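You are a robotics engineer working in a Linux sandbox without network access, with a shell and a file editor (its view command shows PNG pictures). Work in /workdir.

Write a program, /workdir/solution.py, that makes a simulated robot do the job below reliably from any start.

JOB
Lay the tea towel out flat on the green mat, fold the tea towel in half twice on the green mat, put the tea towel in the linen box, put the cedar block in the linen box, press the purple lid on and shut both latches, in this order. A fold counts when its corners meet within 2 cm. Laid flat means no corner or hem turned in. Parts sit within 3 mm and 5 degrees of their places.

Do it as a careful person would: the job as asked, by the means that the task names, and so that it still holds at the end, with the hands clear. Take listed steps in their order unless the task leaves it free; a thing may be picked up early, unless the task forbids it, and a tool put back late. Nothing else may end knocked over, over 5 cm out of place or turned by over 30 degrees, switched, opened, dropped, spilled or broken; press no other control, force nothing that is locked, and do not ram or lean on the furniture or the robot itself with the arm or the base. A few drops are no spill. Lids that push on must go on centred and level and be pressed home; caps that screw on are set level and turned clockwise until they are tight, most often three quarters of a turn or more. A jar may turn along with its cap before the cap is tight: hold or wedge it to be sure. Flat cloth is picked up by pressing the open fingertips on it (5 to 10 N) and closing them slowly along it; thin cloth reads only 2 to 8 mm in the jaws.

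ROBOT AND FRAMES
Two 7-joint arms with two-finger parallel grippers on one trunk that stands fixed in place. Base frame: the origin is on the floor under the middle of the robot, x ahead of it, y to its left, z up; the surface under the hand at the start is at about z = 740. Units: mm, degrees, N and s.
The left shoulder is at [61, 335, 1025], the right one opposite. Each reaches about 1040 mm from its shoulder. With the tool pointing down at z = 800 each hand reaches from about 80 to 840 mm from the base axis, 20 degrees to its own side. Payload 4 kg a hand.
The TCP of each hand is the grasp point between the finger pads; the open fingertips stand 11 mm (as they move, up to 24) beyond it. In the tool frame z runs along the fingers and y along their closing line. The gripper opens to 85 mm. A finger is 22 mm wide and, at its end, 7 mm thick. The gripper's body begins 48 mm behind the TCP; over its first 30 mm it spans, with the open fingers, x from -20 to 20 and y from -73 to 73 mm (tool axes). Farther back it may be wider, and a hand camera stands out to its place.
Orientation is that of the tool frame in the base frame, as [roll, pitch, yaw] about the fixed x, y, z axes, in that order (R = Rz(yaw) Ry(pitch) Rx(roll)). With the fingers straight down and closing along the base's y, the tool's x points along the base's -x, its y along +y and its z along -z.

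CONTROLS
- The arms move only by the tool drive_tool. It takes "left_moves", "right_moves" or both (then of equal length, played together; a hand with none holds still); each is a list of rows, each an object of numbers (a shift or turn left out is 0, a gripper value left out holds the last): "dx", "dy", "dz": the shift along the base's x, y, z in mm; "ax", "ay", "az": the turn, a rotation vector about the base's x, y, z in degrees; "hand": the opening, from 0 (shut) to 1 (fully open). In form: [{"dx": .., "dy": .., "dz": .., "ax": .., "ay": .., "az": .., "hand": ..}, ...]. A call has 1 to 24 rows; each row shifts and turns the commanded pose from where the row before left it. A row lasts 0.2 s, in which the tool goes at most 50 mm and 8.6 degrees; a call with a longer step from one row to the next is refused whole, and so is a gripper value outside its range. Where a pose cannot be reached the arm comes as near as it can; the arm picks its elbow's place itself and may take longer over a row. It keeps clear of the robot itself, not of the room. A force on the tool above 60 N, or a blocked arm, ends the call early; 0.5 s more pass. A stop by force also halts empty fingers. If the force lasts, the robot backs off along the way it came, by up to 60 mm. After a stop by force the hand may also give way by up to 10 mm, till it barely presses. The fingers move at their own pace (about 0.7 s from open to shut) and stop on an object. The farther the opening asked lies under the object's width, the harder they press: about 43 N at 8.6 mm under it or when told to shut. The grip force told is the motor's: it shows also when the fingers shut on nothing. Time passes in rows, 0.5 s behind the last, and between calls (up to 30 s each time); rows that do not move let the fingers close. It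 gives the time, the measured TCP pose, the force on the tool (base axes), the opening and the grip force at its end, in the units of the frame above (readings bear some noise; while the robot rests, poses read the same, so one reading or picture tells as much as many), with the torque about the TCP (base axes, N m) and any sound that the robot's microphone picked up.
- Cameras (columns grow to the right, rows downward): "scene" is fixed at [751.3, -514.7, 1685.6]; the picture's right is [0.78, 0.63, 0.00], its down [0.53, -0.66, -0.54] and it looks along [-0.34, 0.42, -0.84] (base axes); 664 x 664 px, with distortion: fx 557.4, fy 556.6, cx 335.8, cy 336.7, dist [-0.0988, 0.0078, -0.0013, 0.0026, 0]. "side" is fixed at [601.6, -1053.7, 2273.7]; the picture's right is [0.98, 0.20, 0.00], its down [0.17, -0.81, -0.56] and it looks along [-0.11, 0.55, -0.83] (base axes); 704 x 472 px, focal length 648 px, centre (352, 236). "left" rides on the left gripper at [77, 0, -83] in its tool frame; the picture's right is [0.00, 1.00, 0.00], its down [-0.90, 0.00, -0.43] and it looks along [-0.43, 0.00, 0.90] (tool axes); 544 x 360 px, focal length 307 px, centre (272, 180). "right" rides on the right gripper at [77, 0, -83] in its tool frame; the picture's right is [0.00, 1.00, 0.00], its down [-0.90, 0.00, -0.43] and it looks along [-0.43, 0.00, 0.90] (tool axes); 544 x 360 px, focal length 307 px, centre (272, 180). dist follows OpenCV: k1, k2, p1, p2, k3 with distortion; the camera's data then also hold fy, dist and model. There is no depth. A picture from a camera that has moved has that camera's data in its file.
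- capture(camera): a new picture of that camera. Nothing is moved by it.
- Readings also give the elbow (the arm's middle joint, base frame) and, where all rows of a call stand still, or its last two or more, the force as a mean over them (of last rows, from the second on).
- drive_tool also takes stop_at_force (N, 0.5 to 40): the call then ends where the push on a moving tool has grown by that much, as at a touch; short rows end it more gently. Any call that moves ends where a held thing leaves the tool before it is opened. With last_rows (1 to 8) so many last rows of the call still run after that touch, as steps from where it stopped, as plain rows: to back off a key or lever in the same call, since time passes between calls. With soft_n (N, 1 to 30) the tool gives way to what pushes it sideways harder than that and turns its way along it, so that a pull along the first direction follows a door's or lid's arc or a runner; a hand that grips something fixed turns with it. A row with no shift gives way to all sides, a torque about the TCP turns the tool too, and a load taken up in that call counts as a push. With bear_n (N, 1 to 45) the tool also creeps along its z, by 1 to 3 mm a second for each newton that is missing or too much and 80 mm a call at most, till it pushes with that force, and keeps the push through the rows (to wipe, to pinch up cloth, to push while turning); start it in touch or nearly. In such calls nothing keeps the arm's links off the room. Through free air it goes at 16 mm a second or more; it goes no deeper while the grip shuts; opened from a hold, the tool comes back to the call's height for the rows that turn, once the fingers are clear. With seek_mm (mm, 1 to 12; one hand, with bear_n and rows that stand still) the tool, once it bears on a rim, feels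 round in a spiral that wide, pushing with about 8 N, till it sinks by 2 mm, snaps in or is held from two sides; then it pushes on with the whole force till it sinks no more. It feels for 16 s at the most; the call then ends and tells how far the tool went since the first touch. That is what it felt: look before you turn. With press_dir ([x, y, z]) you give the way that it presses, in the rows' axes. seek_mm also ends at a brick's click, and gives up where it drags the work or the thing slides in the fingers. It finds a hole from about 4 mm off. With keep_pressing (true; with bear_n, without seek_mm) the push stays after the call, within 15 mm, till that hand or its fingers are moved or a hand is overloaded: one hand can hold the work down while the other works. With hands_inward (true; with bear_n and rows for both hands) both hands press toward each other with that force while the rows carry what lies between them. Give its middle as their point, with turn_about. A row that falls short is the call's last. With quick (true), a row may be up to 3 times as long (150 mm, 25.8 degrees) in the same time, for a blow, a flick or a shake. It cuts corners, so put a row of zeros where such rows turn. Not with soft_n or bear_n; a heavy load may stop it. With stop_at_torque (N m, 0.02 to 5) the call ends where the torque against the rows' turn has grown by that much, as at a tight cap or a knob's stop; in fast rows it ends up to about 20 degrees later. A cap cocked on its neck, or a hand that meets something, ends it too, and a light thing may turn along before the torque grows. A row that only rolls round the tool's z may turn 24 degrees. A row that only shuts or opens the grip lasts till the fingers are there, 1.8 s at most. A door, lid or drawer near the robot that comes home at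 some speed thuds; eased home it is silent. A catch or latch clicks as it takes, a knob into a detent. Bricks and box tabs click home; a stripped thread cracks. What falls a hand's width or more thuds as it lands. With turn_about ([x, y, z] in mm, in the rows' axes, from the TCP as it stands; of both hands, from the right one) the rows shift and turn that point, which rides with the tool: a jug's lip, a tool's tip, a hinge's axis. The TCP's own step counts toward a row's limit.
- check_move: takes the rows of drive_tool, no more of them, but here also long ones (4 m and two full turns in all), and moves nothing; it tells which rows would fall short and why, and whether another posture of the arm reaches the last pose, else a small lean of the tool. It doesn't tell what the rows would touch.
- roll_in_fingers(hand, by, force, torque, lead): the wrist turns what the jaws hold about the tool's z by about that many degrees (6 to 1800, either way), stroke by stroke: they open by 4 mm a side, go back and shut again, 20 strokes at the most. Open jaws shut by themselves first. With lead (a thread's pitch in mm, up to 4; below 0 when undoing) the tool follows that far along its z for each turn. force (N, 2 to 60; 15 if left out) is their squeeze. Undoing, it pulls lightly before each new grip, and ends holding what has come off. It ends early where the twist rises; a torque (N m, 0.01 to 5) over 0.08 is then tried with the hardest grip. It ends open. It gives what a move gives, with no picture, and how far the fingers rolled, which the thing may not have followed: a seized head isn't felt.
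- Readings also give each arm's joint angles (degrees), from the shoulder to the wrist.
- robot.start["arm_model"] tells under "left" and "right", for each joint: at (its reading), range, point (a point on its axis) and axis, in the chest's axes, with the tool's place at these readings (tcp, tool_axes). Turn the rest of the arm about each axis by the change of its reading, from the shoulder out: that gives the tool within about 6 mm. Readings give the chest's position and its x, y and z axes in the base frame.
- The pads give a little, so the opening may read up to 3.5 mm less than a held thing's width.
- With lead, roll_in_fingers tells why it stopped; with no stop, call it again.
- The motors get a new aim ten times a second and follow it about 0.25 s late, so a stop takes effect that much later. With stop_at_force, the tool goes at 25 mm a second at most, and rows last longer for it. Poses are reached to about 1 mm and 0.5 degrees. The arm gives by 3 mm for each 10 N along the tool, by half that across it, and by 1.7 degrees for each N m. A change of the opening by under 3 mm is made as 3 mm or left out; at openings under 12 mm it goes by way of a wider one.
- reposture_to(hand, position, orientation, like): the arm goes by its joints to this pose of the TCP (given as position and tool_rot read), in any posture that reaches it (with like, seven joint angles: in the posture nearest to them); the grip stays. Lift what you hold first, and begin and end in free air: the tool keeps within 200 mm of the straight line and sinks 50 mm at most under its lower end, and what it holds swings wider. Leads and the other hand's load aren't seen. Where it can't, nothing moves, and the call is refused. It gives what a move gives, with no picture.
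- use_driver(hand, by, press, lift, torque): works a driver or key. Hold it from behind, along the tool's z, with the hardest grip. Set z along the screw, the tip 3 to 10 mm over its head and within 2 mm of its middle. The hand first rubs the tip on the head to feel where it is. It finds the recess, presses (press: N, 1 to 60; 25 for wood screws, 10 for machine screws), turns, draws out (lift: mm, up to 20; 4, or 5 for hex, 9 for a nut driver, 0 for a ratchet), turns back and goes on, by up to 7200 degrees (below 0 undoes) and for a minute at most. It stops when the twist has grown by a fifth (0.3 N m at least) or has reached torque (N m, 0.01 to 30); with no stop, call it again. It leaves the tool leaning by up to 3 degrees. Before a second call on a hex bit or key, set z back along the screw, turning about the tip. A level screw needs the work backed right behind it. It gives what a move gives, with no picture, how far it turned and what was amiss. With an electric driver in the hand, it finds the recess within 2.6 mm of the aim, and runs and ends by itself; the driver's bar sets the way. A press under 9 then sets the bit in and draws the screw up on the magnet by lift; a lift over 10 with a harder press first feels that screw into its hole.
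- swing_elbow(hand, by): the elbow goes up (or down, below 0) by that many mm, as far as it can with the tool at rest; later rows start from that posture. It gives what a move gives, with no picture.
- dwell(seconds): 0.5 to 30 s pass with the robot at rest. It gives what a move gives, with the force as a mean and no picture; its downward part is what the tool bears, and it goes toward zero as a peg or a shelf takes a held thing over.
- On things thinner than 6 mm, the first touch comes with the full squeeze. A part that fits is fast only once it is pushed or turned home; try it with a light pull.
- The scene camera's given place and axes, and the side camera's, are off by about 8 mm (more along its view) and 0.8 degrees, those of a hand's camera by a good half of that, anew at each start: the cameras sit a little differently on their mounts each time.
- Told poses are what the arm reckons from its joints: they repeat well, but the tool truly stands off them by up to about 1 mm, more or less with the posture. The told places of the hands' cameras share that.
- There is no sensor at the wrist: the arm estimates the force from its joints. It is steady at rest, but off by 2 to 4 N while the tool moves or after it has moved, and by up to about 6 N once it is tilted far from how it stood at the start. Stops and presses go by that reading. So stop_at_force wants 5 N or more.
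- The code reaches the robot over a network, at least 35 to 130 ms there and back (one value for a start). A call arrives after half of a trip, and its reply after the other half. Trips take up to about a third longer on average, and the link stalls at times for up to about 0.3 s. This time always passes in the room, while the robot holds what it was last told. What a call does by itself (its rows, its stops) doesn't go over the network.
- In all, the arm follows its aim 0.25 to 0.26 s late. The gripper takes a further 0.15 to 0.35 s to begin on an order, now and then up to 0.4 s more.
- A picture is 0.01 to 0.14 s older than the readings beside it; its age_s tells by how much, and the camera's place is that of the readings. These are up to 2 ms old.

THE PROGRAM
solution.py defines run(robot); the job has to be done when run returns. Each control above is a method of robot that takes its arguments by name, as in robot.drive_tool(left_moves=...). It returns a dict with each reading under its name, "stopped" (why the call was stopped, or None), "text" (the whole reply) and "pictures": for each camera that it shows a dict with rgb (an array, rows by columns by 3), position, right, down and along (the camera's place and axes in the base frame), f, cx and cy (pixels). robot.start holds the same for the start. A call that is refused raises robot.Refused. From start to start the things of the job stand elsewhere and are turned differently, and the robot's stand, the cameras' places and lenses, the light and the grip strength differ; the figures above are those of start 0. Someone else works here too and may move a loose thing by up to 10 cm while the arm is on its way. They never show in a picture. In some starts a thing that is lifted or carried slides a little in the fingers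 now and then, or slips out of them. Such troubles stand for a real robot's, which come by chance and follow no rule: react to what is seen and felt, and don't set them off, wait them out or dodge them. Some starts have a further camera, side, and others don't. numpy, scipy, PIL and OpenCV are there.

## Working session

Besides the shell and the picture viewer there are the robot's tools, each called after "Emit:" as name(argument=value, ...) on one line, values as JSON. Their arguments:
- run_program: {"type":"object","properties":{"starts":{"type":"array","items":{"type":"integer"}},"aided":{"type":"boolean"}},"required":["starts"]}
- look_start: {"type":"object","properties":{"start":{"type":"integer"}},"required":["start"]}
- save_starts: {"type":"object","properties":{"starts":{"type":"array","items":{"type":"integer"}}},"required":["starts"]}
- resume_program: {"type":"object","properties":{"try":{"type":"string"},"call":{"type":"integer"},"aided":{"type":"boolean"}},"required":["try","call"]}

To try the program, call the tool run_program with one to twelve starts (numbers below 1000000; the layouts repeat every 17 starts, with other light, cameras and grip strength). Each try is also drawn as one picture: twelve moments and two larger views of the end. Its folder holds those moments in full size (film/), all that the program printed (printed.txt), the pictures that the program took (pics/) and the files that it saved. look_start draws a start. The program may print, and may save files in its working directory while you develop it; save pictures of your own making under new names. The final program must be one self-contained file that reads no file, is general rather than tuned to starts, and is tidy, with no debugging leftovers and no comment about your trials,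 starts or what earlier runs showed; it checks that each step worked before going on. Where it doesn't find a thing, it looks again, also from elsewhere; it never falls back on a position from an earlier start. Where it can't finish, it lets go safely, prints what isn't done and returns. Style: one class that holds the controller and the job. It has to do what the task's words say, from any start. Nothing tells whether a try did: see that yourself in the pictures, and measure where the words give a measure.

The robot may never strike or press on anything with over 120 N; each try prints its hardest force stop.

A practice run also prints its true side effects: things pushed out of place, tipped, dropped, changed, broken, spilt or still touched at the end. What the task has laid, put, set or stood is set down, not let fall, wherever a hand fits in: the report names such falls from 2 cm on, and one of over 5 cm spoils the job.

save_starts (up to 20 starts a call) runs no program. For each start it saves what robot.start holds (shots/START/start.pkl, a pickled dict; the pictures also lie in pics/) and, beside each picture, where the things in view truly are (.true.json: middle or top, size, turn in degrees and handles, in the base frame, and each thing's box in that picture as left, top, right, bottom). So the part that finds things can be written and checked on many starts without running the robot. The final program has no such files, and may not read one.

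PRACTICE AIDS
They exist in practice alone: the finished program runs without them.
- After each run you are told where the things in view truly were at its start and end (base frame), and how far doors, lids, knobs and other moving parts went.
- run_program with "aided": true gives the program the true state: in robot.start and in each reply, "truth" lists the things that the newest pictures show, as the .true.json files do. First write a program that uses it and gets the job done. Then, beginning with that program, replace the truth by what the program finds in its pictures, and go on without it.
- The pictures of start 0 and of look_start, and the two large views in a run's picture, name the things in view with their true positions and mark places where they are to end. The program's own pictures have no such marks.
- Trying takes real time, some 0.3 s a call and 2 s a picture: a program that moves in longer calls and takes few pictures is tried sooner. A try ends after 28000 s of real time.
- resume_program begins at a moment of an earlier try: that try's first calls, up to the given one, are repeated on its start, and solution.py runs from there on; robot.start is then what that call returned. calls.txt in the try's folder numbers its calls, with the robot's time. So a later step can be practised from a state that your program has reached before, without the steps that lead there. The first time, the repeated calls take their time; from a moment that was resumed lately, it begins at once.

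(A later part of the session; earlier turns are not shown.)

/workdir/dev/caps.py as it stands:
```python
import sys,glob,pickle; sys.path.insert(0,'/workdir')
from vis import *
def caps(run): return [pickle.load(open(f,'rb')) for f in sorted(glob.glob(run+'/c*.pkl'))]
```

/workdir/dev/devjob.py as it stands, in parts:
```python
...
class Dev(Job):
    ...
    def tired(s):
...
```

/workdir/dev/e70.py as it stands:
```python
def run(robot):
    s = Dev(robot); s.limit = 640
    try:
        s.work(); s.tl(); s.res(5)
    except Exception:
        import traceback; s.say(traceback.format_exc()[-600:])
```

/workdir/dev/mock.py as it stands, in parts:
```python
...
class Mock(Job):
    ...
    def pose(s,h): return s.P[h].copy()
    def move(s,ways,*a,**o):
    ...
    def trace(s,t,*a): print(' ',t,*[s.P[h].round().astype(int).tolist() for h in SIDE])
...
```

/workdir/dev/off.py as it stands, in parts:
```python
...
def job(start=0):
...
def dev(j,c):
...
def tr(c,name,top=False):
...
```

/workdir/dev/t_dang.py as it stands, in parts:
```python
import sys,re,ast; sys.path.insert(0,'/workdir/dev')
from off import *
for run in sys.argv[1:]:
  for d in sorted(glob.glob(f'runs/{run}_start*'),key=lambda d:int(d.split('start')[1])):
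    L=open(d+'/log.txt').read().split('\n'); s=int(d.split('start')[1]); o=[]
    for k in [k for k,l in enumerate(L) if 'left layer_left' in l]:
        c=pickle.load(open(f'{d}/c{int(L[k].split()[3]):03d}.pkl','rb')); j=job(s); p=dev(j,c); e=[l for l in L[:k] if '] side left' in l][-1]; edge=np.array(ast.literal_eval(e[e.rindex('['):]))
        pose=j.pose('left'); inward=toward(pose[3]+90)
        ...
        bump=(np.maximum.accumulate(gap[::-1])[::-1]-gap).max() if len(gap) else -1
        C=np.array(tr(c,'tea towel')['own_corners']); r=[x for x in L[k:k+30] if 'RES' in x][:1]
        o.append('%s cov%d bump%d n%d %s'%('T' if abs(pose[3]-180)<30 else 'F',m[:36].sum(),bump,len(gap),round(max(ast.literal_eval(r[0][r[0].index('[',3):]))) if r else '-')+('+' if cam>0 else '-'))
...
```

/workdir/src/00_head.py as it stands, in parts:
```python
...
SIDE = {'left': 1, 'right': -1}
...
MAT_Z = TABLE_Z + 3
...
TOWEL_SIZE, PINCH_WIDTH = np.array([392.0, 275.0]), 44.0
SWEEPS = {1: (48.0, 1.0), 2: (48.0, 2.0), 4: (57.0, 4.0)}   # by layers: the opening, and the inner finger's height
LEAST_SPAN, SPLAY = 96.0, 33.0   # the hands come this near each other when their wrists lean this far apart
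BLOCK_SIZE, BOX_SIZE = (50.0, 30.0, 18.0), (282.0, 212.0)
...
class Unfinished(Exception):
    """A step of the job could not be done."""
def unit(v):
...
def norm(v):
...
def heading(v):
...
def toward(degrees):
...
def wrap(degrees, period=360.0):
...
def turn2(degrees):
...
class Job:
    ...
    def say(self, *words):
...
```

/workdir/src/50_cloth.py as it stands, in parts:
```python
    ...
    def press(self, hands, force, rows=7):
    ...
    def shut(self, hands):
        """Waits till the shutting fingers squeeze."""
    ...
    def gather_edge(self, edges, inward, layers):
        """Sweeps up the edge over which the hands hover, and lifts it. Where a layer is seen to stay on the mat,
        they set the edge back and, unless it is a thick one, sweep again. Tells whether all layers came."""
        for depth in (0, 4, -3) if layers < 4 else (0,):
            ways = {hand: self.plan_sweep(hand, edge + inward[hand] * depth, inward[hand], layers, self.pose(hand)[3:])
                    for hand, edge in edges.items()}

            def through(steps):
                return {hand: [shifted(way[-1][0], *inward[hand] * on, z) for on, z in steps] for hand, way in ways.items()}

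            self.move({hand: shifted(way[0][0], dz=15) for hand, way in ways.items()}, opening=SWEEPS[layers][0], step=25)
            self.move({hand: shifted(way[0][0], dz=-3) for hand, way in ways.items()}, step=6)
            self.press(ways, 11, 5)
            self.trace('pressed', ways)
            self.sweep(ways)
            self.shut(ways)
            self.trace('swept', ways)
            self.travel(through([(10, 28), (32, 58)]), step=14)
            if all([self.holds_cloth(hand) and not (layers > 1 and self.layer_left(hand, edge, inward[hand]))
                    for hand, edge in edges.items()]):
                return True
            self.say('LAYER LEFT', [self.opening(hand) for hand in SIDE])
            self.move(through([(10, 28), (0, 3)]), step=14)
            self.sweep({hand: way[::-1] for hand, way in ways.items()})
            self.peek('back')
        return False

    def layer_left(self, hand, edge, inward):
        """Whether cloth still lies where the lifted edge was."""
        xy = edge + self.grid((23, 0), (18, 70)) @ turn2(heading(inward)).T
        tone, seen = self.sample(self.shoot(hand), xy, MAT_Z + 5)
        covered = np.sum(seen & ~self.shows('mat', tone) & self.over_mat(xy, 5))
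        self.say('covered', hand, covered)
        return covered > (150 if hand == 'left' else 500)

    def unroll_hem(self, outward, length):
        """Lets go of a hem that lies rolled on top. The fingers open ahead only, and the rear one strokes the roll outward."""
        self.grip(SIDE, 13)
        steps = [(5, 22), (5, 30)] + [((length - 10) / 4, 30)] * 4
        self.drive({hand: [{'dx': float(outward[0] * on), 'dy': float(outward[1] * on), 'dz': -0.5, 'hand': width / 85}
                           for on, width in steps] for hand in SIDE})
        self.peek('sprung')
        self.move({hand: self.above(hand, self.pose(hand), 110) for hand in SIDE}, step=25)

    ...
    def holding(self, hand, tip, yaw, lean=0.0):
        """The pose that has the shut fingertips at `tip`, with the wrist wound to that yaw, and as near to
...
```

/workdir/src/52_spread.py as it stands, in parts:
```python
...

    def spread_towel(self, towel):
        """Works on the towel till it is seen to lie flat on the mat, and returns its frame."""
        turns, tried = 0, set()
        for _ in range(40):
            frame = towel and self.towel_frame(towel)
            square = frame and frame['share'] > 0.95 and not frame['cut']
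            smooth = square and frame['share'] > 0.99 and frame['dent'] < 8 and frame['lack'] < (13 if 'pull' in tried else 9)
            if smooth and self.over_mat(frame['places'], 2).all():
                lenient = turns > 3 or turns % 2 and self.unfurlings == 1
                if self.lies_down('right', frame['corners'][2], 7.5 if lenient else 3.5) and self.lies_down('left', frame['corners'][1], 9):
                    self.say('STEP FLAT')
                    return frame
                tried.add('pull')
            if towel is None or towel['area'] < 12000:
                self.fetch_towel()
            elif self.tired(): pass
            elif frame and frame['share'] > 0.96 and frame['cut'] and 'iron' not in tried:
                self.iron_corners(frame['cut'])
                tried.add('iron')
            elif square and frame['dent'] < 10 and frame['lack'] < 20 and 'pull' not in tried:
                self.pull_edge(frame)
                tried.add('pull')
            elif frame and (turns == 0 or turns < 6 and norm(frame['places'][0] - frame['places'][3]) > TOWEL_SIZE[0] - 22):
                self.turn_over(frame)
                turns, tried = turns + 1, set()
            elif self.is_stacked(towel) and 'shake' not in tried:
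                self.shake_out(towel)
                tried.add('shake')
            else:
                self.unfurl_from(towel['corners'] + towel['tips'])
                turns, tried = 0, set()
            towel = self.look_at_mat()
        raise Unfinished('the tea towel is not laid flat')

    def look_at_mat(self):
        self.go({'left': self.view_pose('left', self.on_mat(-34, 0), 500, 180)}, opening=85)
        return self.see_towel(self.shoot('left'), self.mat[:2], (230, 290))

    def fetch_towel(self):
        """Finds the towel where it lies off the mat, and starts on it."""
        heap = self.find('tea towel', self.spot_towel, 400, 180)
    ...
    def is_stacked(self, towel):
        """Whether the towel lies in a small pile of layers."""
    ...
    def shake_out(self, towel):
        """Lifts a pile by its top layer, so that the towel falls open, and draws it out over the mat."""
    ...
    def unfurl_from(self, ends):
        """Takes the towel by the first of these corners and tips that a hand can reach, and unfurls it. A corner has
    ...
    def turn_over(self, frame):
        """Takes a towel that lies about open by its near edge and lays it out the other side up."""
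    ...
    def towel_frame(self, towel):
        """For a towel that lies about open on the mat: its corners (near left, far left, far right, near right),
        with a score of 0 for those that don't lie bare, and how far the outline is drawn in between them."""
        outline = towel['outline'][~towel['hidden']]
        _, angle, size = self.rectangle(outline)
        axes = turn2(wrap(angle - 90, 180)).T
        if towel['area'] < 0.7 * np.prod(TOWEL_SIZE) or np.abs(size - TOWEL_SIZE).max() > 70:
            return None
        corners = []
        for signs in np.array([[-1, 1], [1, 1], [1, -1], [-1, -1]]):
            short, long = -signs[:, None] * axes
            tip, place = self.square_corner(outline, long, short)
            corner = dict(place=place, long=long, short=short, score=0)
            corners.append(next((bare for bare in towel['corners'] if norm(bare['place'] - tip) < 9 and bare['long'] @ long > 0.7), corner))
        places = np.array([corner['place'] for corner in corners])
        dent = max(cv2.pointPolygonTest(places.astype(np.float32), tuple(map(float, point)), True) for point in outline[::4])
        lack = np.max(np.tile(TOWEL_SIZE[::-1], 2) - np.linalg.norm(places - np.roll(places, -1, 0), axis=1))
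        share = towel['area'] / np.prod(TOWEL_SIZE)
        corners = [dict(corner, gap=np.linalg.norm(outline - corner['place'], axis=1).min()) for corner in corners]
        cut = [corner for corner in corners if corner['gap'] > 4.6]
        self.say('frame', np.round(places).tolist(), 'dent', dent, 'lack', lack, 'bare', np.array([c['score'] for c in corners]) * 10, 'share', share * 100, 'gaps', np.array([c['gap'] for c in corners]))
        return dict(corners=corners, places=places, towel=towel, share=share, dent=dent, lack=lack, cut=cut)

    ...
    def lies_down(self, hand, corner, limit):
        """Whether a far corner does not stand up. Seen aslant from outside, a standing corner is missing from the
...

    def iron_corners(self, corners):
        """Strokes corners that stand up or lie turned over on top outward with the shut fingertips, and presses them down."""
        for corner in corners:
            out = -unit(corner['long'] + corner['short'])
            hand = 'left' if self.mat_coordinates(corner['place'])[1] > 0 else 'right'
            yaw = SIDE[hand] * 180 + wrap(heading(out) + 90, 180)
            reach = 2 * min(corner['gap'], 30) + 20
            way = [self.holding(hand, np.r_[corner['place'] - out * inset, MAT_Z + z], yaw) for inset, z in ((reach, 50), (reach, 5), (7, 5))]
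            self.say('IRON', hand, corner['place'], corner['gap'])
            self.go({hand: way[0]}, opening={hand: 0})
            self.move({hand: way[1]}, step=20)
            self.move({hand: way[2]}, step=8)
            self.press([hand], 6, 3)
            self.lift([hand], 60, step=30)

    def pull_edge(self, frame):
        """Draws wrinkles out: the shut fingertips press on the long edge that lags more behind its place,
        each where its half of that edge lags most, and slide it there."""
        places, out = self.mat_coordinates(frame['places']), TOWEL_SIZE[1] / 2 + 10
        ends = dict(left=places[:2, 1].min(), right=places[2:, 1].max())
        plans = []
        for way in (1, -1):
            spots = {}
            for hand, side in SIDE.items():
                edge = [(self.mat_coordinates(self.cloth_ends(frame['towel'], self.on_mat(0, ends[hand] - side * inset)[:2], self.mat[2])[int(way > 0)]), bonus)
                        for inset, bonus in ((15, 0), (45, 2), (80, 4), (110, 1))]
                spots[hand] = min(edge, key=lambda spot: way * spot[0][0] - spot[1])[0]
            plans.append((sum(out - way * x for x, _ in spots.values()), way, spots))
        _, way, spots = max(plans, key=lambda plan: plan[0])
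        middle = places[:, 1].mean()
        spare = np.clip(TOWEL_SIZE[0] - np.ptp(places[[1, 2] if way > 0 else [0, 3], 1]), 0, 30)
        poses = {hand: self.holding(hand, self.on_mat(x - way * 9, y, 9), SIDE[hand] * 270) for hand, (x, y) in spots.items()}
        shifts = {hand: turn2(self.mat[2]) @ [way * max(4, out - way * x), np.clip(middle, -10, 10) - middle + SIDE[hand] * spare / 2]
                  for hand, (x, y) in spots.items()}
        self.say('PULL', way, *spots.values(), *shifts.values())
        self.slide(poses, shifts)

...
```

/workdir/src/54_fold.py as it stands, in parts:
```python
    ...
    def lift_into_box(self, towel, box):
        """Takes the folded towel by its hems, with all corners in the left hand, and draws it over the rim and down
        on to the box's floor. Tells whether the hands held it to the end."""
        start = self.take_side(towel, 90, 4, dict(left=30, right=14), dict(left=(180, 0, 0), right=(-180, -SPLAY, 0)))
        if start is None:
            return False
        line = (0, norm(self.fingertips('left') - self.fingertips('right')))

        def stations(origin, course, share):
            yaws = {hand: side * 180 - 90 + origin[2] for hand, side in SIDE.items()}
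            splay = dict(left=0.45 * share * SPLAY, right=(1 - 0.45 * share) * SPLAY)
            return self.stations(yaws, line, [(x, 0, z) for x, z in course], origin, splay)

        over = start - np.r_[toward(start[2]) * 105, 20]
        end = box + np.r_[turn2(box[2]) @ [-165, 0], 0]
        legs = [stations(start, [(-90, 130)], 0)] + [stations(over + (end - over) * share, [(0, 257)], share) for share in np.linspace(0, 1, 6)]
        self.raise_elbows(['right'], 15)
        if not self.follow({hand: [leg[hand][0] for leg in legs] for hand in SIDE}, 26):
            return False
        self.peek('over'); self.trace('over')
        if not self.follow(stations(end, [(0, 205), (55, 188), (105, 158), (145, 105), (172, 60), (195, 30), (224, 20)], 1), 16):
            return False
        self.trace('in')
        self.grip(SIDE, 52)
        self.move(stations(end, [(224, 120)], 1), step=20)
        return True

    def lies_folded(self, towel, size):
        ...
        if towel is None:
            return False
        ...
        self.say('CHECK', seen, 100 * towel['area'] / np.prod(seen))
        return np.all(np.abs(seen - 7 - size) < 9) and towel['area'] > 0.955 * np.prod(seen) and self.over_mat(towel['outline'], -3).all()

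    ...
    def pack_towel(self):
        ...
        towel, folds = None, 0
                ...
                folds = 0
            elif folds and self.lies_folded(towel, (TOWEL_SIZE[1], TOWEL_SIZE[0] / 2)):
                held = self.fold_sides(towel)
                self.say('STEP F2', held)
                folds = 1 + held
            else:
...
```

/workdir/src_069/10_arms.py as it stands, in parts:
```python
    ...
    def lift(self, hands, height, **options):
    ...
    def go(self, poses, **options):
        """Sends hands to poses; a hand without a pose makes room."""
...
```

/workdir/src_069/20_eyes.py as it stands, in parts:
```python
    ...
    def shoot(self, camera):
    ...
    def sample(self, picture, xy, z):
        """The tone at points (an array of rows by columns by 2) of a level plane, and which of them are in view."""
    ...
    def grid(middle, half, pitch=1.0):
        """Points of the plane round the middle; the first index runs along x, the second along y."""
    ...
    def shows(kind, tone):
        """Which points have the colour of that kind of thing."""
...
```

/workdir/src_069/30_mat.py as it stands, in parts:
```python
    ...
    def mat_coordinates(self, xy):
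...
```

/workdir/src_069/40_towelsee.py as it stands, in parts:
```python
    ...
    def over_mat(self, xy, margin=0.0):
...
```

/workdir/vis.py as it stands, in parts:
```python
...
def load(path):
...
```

```bash
cd /workdir && cat > dev/t_dang2.py <<'E'
import sys,re,ast; sys.path.insert(0,'/workdir/dev')
from off import *
for run in sys.argv[1:]:
  for d in sorted(glob.glob(f'runs/{run}_start*'),key=lambda d:int(d.split('start')[1])):
    L=open(d+'/log.txt').read().split('\n'); s=int(d.split('start')[1]); o=[]
    for k in [k for k,l in enumerate(L) if re.search('(left|right) layer_left',l)]:
        h=L[k].split()[4]
        c=pickle.load(open(f'{d}/c{int(L[k].split()[3]):03d}.pkl','rb')); j=job(s); p=dev(j,c); e=[l for l in L[:k] if '] side '+h in l][-1]; edge=np.array(ast.literal_eval(e[e.rindex('['):]))
        yaw=c['last']['left_tool_rot'][2]; pose=j.pose('left'); inward=toward(pose[3]+90)
        xy=edge+j.grid((50,0),(45,70))@turn2(heading(inward)).T; tone,seen=j.sample(p,xy,MAT_Z+5)
        m=ndimage.binary_opening(seen&~j.shows('mat',tone)&j.over_mat(xy,5),np.ones((3,3)))
        C=np.array(tr(c,'tea towel')['own_corners']); r=[x for x in L[k:k+30] if 'RES' in x][:1]
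        if h=='left': o.append('| %s zmin%d'%('T' if abs(pose[3]-180)<30 else 'F',np.sort(C[:,2])[0 if abs(pose[3]-180)<30 else 2]-744))
        o.append('%s%d'%(h[0],m[:36].sum()))
        if h=='right': o.append('->%s'%(round(max(ast.literal_eval(r[0][r[0].index('[',3):]))) if r else '-'))
    if o: print(run,s,' '.join(o))
E
python3 dev/t_dang2.py 069 070 2>&1 | tail -30; python3 dev/t_dang.py 069 070 | tail -30
```

```text
069 83 | F zmin55 l0 r0 ->17 | T zmin49 l0 r77 ->13
069 84 | F zmin54 l0 r0 ->19 | T zmin9 l992 r338 ->37
069 85 | F zmin63 l0 r0 ->15 | T zmin53 l0 r159 ->18
069 86 | F zmin60 l0 r0 ->20 | T zmin54 l0 r84 ->12
069 87 | F zmin55 l0 r0 ->17 | T zmin44 l0 r51 ->47
069 88 | F zmin59 l0 r0 ->14 | T zmin51 l0 r227 ->16
069 89 | F zmin53 l0 r0 ->20 | T zmin52 l0 r174 ->15
069 90 | F zmin11 l469 r0 ->58 | F zmin12 l331 r0 ->58 | F zmin12 l511 r0 ->58
069 91 | F zmin55 l0 r0 ->14 | T zmin52 l0 r21 ->22
069 92 | F zmin61 l0 r0 ->23 | T zmin51 l0 r186 ->15
069 93 | F zmin61 l0 r0 ->12 | T zmin53 l0 r93 ->16
069 94 | F zmin55 l0 r0 ->17 | T zmin49 l665
070 95 | F zmin54 l0 r0 ->28
070 96 | F zmin41 l0 r0 ->72
070 97 | F zmin54 l0 r0 ->19 | T zmin56 l0 r172 ->19
070 98 | F zmin54 l0 r0 ->31 | F zmin55 l0 r0 ->31 | F zmin52 l9 r0 ->31
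070 99 | F zmin13 l1864 r194 ->31 | F zmin53 l0 r0 ->31 | T zmin59 l0 r104 ->35
070 100 | F zmin69 l0 r0 ->17
070 102 | F zmin53 l0 r0 ->14 | T zmin42 l0 r196 ->23
070 103 | F zmin54 l0 r0 ->15 | T zmin41 l0 r128 ->11
070 104 | F zmin10 l702 r0 ->67 | F zmin10 l169 r0 ->67 | F zmin10 l220 r0 ->67
070 105 | F zmin53 l0 r0 ->16 | F zmin53 l0 r0 ->11 | T zmin55 l0 r381 ->26
070 106 | F zmin59 l0 r0 ->23 | T zmin51 l0 r227 ->24
069 83 F cov0 bump1 n85 17+ | T cov0 bump3 n87 13+
069 84 F cov0 bump1 n84 19+ | T cov992 bump24 n88 37+
069 85 F cov0 bump5 n82 15+ | T cov0 bump7 n86 18+
069 86 F cov0 bump1 n83 20+ | T cov0 bump1 n86 12+
069 87 F cov0 bump0 n83 17+ | T cov0 bump9 n84 47+
069 88 F cov0 bump5 n85 14+ | T cov0 bump3 n87 16+
069 89 F cov0 bump1 n82 20+ | T cov0 bump14 n86 15+
069 90 F cov469 bump6 n83 58+ | F cov331 bump3 n84 58+ | F cov511 bump3 n82 58+
069 91 F cov0 bump3 n83 14+ | T cov0 bump4 n83 22+
069 92 F cov0 bump2 n83 23+ | T cov0 bump6 n88 15+
069 93 F cov0 bump6 n84 12+ | T cov0 bump0 n88 16+
069 94 F cov0 bump6 n85 17+ | T cov665 bump0 n84 16+
070 95 F cov0 bump0 n85 28+
070 96 F cov0 bump3 n82 72+
070 97 F cov0 bump1 n81 19+ | T cov0 bump1 n83 19+
070 98 F cov0 bump2 n84 31+ | F cov0 bump29 n88 31+ | F cov9 bump42 n87 31+
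070 99 F cov1864 bump6 n82 31+ | F cov0 bump0 n83 31+ | T cov0 bump3 n86 35+
070 100 F cov0 bump4 n85 17+
070 102 F cov0 bump6 n79 14+ | T cov0 bump22 n85 23+
070 103 F cov0 bump1 n85 15+ | T cov0 bump3 n92 11+
070 104 F cov702 bump16 n85 67+ | F cov169 bump5 n83 67+ | F cov220 bump5 n81 67+
070 105 F cov0 bump6 n85 16+ | F cov0 bump0 n86 11+ | T cov0 bump4 n84 26+
070 106 F cov0 bump7 n81 23+ | T cov0 bump9 n82 24+
```

```bash
cd /workdir && cp -r src src_070 && python3 - <<'E'
import re
def sub(f,a,b):
    s=open(f).read(); assert s.count(a)==1,(f,a,s.count(a)); open(f,'w').write(s.replace(a,b))
sub('src/00_head.py','LEAST_SPAN, SPLAY = 96.0, 33.0','LEAST_SPAN, SPLAY = 100.0, 31.0')
sub('src/50_cloth.py','''        """Sweeps up the edge over which the hands hover, and lifts it. Where a layer is seen to stay on the mat,
        they set the edge back and, unless it is a thick one, sweep again. Tells whether all layers came."""
        for depth in (0, 4, -3) if layers < 4 else (0,):''','''        """Sweeps up the edge over which the hands hover, and lifts it. Where cloth is seen to stay on the mat, they
        set the edge back and, if it is a single one, sweep again. Tells whether all layers came."""
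        for depth in (0, 4, -3) if layers == 1 else (0,):''')
sub('src/50_cloth.py','''            self.shut(ways)
            self.trace('swept', ways)''','''            if layers == 4:
                self.shut(ways)
            self.trace('swept', ways)''')
sub('src/50_cloth.py','''self.layer_left(hand, edge, inward[hand]))''','''self.layer_left(hand, edge, inward[hand], layers))''')
s=open('src/50_cloth.py').read()
a=s.index('    def layer_left'); b=s.index('    def unroll_hem')
s=s[:a]+'''    def layer_left(self, hand, edge, inward, layers):
        """Whether cloth still lies where the lifted edge was, or one of the four corners dangles from the hand."""
        xy = edge + self.grid((50, 0), (45, 70)) @ turn2(heading(inward)).T
        tone, seen = self.sample(self.shoot(hand), xy, MAT_Z + 5)
        inside = seen & self.over_mat(xy, 5)
        cloth = ndimage.binary_opening(inside & ~self.shows('mat', tone), np.ones((3, 3)))
        bare = cloth.argmax(0)[inside.all(0) & cloth.any(0)][::-1]
        dangle = np.max(np.maximum.accumulate(bare) - bare, initial=0)
        self.say('covered', hand, cloth[:36].sum(), dangle)
        if hand == 'right':
            return cloth[:36].sum() > 650
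        return cloth[:36].sum() > 100 or layers == 4 and dangle > 8

'''+s[b:]
open('src/50_cloth.py','w').write(s)
sub('src/54_fold.py','dict(left=30, right=14)','dict(left=27, right=12)')
sub('src/54_fold.py',"np.all(np.abs(seen - 7 - size) < 9) and towel['area'] > 0.955 *","np.all(np.abs(seen - 7 - size) < (9, 5)) and towel['area'] > 0.94 *")
sub('src/54_fold.py',"folds = 1 + held","folds = 2 * held")
sub('src/54_fold.py',"elif folds and self.lies_folded","elif folds == 1 and self.lies_folded")
s=open('src/52_spread.py').read()
a=s.index('    def spread_towel'); b=s.index('    def look_at_mat')
s=s[:a]+'''    def spread_towel(self, towel):
        """Works on the towel till it is seen to lie flat on the mat, and returns its frame. Two opposite corners
        are limp and tend to stand up. The folds come out best with these at the far left and near right: `limp`
        adds up what speaks for that, and each turn of the towel reverses it."""
        turns, limp, tried = 0, 0.0, set()
        for _ in range(48):
            frame = towel and self.towel_frame(towel)
            square = frame and frame['share'] > 0.95 and not frame['cut']
            smooth = square and frame['share'] > 0.99 and frame['dent'] < 8 and frame['lack'] < (13 if 'pull' in tried else 9)
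            standing = [k for k in frame['cut'] if k not in tried] if frame and frame['share'] > 0.96 else []
            if standing and not tried:
                limp += sum(min(frame['corners'][k]['gap'] - 4, 8) * (1 if k % 2 else -1) for k in standing)
            settled = limp > -1 or turns > 4
            self.say('limp', limp, turns, tried)
            if smooth and settled and self.over_mat(frame['places'], 2).all():
                if (self.lies_down('right', frame['corners'][2], 7.5 if limp > 1 or turns > 3 else 3.5)
                        and self.lies_down('left', frame['corners'][1], 9)):
                    self.say('STEP FLAT')
                    return frame
                tried.add('pull')
            if towel is None or towel['area'] < 12000:
                self.fetch_towel()
                turns, limp, tried = 0, -2.0 * (self.unfurlings == 1), set()
            elif self.tired(): pass
            elif standing and settled:
                self.iron_corner(frame['corners'][standing[0]])
                tried.add(standing[0])
            elif square and settled and frame['dent'] < 10 and frame['lack'] < 20 and 'pull' not in tried:
                self.pull_edge(frame)
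                tried.add('pull')
            elif frame and (turns == 0 or turns < 6 and norm(frame['places'][0] - frame['places'][3]) > TOWEL_SIZE[0] - 22):
                self.turn_over(frame)
                turns, limp, tried = turns + 1, -limp, set()
            elif self.is_stacked(towel) and 'shake' not in tried:
                self.shake_out(towel)
                tried.add('shake')
            else:
                self.unfurl_from(towel['corners'] + towel['tips'])
                turns, limp, tried = 0, 0.0, set()
            towel = self.look_at_mat()
        raise Unfinished('the tea towel is not laid flat')

'''+s[b:]
s=s.replace("cut = [corner for corner in corners if corner['gap'] > 4.6]","cut = [k for k, corner in enumerate(corners) if corner['gap'] > 4.6]")
a=s.index('    def iron_corners'); b=s.index('    def pull_edge')
s=s[:a]+'''    def iron_corner(self, corner):
        """Strokes a corner that stands up or lies turned over on top outward with the shut fingertips, and presses it down."""
        out = -unit(corner['long'] + corner['short'])
        hand = 'left' if self.mat_coordinates(corner['place'])[1] > 0 else 'right'
        yaw = SIDE[hand] * 180 + wrap(heading(out) + 90, 180)
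        reach = 2 * min(corner['gap'], 30) + 20
        way = [self.holding(hand, np.r_[corner['place'] - out * inset, MAT_Z + z], yaw) for inset, z in ((reach, 50), (reach, 5), (7, 5))]
        self.say('IRON', hand, corner['place'], corner['gap'])
        self.go({hand: way[0]}, opening={hand: 0})
        self.move({hand: way[1]}, step=20)
        self.move({hand: way[2]}, step=8)
        self.press([hand], 6, 3)
        self.lift([hand], 60, step=30)

'''+s[b:]
open('src/52_spread.py','w').write(s)
E
python3 dev/t_par.py 064 066 069 070 2>&1 | cut -c1-330
```

```text
064 72
066 72
069 83 U T G(0,12,2,1 z0,15) i G(1,12,2,1 z0,14) T B(5,2,2,0 z12,14) i B(2,2,1,0 z12,14) sr5 T G(0,0,2,2 z6,14) sr4 FLAT 1:9 2:17
069 84 U U T B(1,2,1,1 z7,13) sr10 T G(1,2,2,1 z13,6) G(2,2,2,4 z13,6) sr2 FLAT 1:20 2:19 miss U U
069 85 U T G(0,3,0,4 z0,9) G(0,5,1,2 z0,6) i G(0,4,1,2 z0,6) T B(1,1,0,0 z0,9) sr4 FLAT 1:5 2:15
069 86 U T G(2,7,0,2 z21,5) i G(2,1,0,1 z11,5) sr2 FLAT 1:11 2:20
069 87 U T G(1,3,1,2 z0,6) T B(0,1,2,0 z5,14) sr9 T G(1,2,2,0 z0,8) sr2 FLAT 1:5 2:16
069 88 U T G(1,2,4,0 z2,15) sr1 FLAT 1:9 2:13
069 89 U T G(3,1,2,2 z0,8) sr3 FLAT 1:8 2:20
069 90 U T G(0,13,1,1 z0,15) i G(0,14,2,1 z0,15) T B(4,2,2,3 z0,15) B(4,0,2,2 z2,14) sr4 FLAT 1:30 miss miss miss 1:57 U T B(2,2,4,1 z6,14) sr12
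069 91 U T G(3,3,2,4 z10,3) G(3,2,2,3 z10,3) sr2 FLAT 1:15 2:14
069 92 U T G(1,4,0,1 z17,10) sr3 FLAT 1:23 2:23
069 93 U T G(2,3,1,1 z0,7) sr0 FLAT 1:5 2:12
069 94 U T G(1,3,1,1 z0,9) sr3 FLAT 1:3 2:16 miss U U
070 95 U T G(1,7,1,2 z14,8) i G(1,1,1,2 z4,8) sr0 sl4 FLAT 1:13 2:27 U U U
070 96 U T G(1,2,1,2 z6,9) sr2 sl7 FLAT 1:12 2:71 U T U U
070 97 U T G(1,0,2,0 z14,13) sr5 sl4 FLAT 1:6 2:19
070 98 U T G(2,1,1,1 z0,11) G(2,1,0,1 z0,10) sr5 sl1 FLAT 1:7 miss miss 2:31 U T T G(0,6,2,2 z20,13) i G(1,4,2,2 z16,13) G(1,4,2,2 z16,8) sr4 T B(7,2,1,0 z1,12) i B(10,1,1,4 z2,12) T G(2,12,2,1 z21,15) i G(1,2,2,1 z26,13) sr5 sl17
070 99 U T G(1,14,2,2 z0,0) i G(0,12,2,0 z0,1) T B(5,0,1,0 z2,1) i B(1,0,0,1 z2,1) B(2,1,1,0 z3,2) sr3 sl3 FLAT 1:13 miss 2:31
070 100 U U U U T miss miss miss U T B(1,0,2,5 z9,0) i B(1,2,2,1 z8,0) sr3 sl3 FLAT 1:13 2:17
070 101 U T G(1,14,2,16 z0,11) i i G(0,3,1,5 z0,11) T B(13,2,5,4 z8,0) i i B(2,2,3,3 z8,0) sr4 T G(1,11,1,11 z0,16) i i G(0,13,2,6 z0,14) T B(4,2,17,2 z15,0) i B(5,2,16,2 z12,0) T G(2,12,2,14 z0,12) i i G(1,12,1,15 z0,11) T B(4,2,14,1 z10,0) i B(4,2,24,1 z10,0) U T B(13,0,16,2 z7,0)
070 102 U T G(0,1,0,1 z15,12) sr2 sl4 FLAT 1:12 2:14
070 103 U T G(1,1,2,1 z11,14) sr4 sl5 FLAT 1:12 2:15
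070 104 U T U T B(2,1,1,1 z6,11) sr6 T G(2,8,7,4 z1,0) i i G(2,7,1,4 z0,0) T B(3,3,2,2 z4,15) sr4 T G(3,6,0,4 z2,2) i G(2,4,1,3 z0,2) T B(1,0,1,1 z5,11) sr6 sl1 FLAT 1:7 miss miss miss 1:66 U
070 105 U T G(0,0,1,1 z1,7) sr5 sl4 FLAT 1:10 2:16 U T G(1,7,1,1 z1,13) i G(1,12,0,0 z0,13) T B(5,2,8,1 z0,1) i i B(2,1,6,0 z0,1) T G(1,2,2,2 z12,16) G(1,2,0,2 z12,10) sr3 sl4 FLAT 1:19 2:11 miss
070 106 U U U T G(3,1,0,0 z0,4) G(1,2,1,1 z0,3) sr1 sl1 FLAT 1:6 2:23 miss U
```

```bash
cd /workdir && sed -i 's/            elif standing and settled:/            elif standing:/' src/52_spread.py && sed 's/s.limit = 640/s.limit = 780/' dev/e70.py > dev/e71.py && ./mk.sh e71 && cat dev/mock.py | head -60
```

```text
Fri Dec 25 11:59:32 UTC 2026
import sys; sys.path.insert(0,'/workdir/dev')
from off import *
class Mock(Job):
    def __init__(s,mat):
        Job.__init__(s,types.SimpleNamespace(start=pickle.load(open('/workdir/shots/0/start.pkl','rb')))); s.mat=np.array(mat,float); s.P={h:s.rest_pose(h) for h in SIDE}; s.log=[]; s.places['box']=s.mat+[35,-348,0]
    def pose(s,h): return s.P[h].copy()
    def move(s,ways,*a,**o):
        for h,w in ways.items():
            for p in np.atleast_2d(w):
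                if not s.reaches(h,p[:3],p[4:]): print('   NOREACH',h,p.round())
                wd=SIDE[h]*(p[3]-s.bearing(h,p))
                if not 8<wd<345: print('   WOUND',h,p.round(),round(wd))
            s.P[h]=np.atleast_2d(w)[-1].astype(float)
        return True
    def drive(s,rows,**o): return True
    def send(s,p,**o): return s.move(p)
    def sweep(s,ways): s.move({h:w[-1][0] for h,w in ways.items()})
    def holds_cloth(s,h): return True
    def raise_elbows(s,*a): pass
    def layer_left(s,*a): return False
    def look_close(s,h): return s.T
    def corner_again(s,h,c,w): return c
    def draw_taut(s,l): return l
    def peek(s,t): pass
    def say(s,*a): pass
    def trace(s,t,*a): print(' ',t,*[s.P[h].round().astype(int).tolist() for h in SIDE])
def rect(j,mid,size):
    xy=j.grid(j.mat[:2],(230,290)); c=np.all(np.abs(xy-mid)<np.array(size)/2,axis=2); o=xy[c&~ndimage.binary_erosion(c)]
    return dict(xy=xy,cloth=c,outline=o,area=c.sum(),hidden=np.zeros(len(o),bool),corners=[])
if __name__=='__main__':
  for mat in ((390,-20,0),(390,30,0),(490,-20,0),(490,30,0)):
    j=Mock(mat); j.variant=1; print(mat); j.T=rect(j,j.mat[:2]+[-72,-17-40*(mat[1]>0)],(144,204)); print(j.lift_into_box(j.T,j.mat+[35,-348,0]))
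    j=Mock(mat); j.trace=lambda *a:0; j.T=rect(j,j.mat[:2]+[0,-17-40*(mat[1]>0)],(284,204)); print(j.fold_sides(j.T))
    j=Mock(mat); j.trace=lambda *a:0; j.T=rect(j,j.mat[:2]+[-8,0],(276,394)); j.turn_over(j.towel_frame(j.T)); print(j.P['left'].round())
    j=Mock(mat); j.T=rect(j,j.mat[:2]+[-8,0],(276,394)); j.shoot=lambda h: print('   ',h,j.P[h].round()); j.see_towel=lambda *a: None; j.lies_down('right',j.towel_frame(j.T)['corners'][2],5); j.lies_down('left',j.towel_frame(j.T)['corners'][1],5)
    j=Mock(mat); j.pinch=lambda p: j.move(p); j.put_down=lambda: 0; j.shake_out(dict(middle=j.mat[:2]+[-72,-40]))
```

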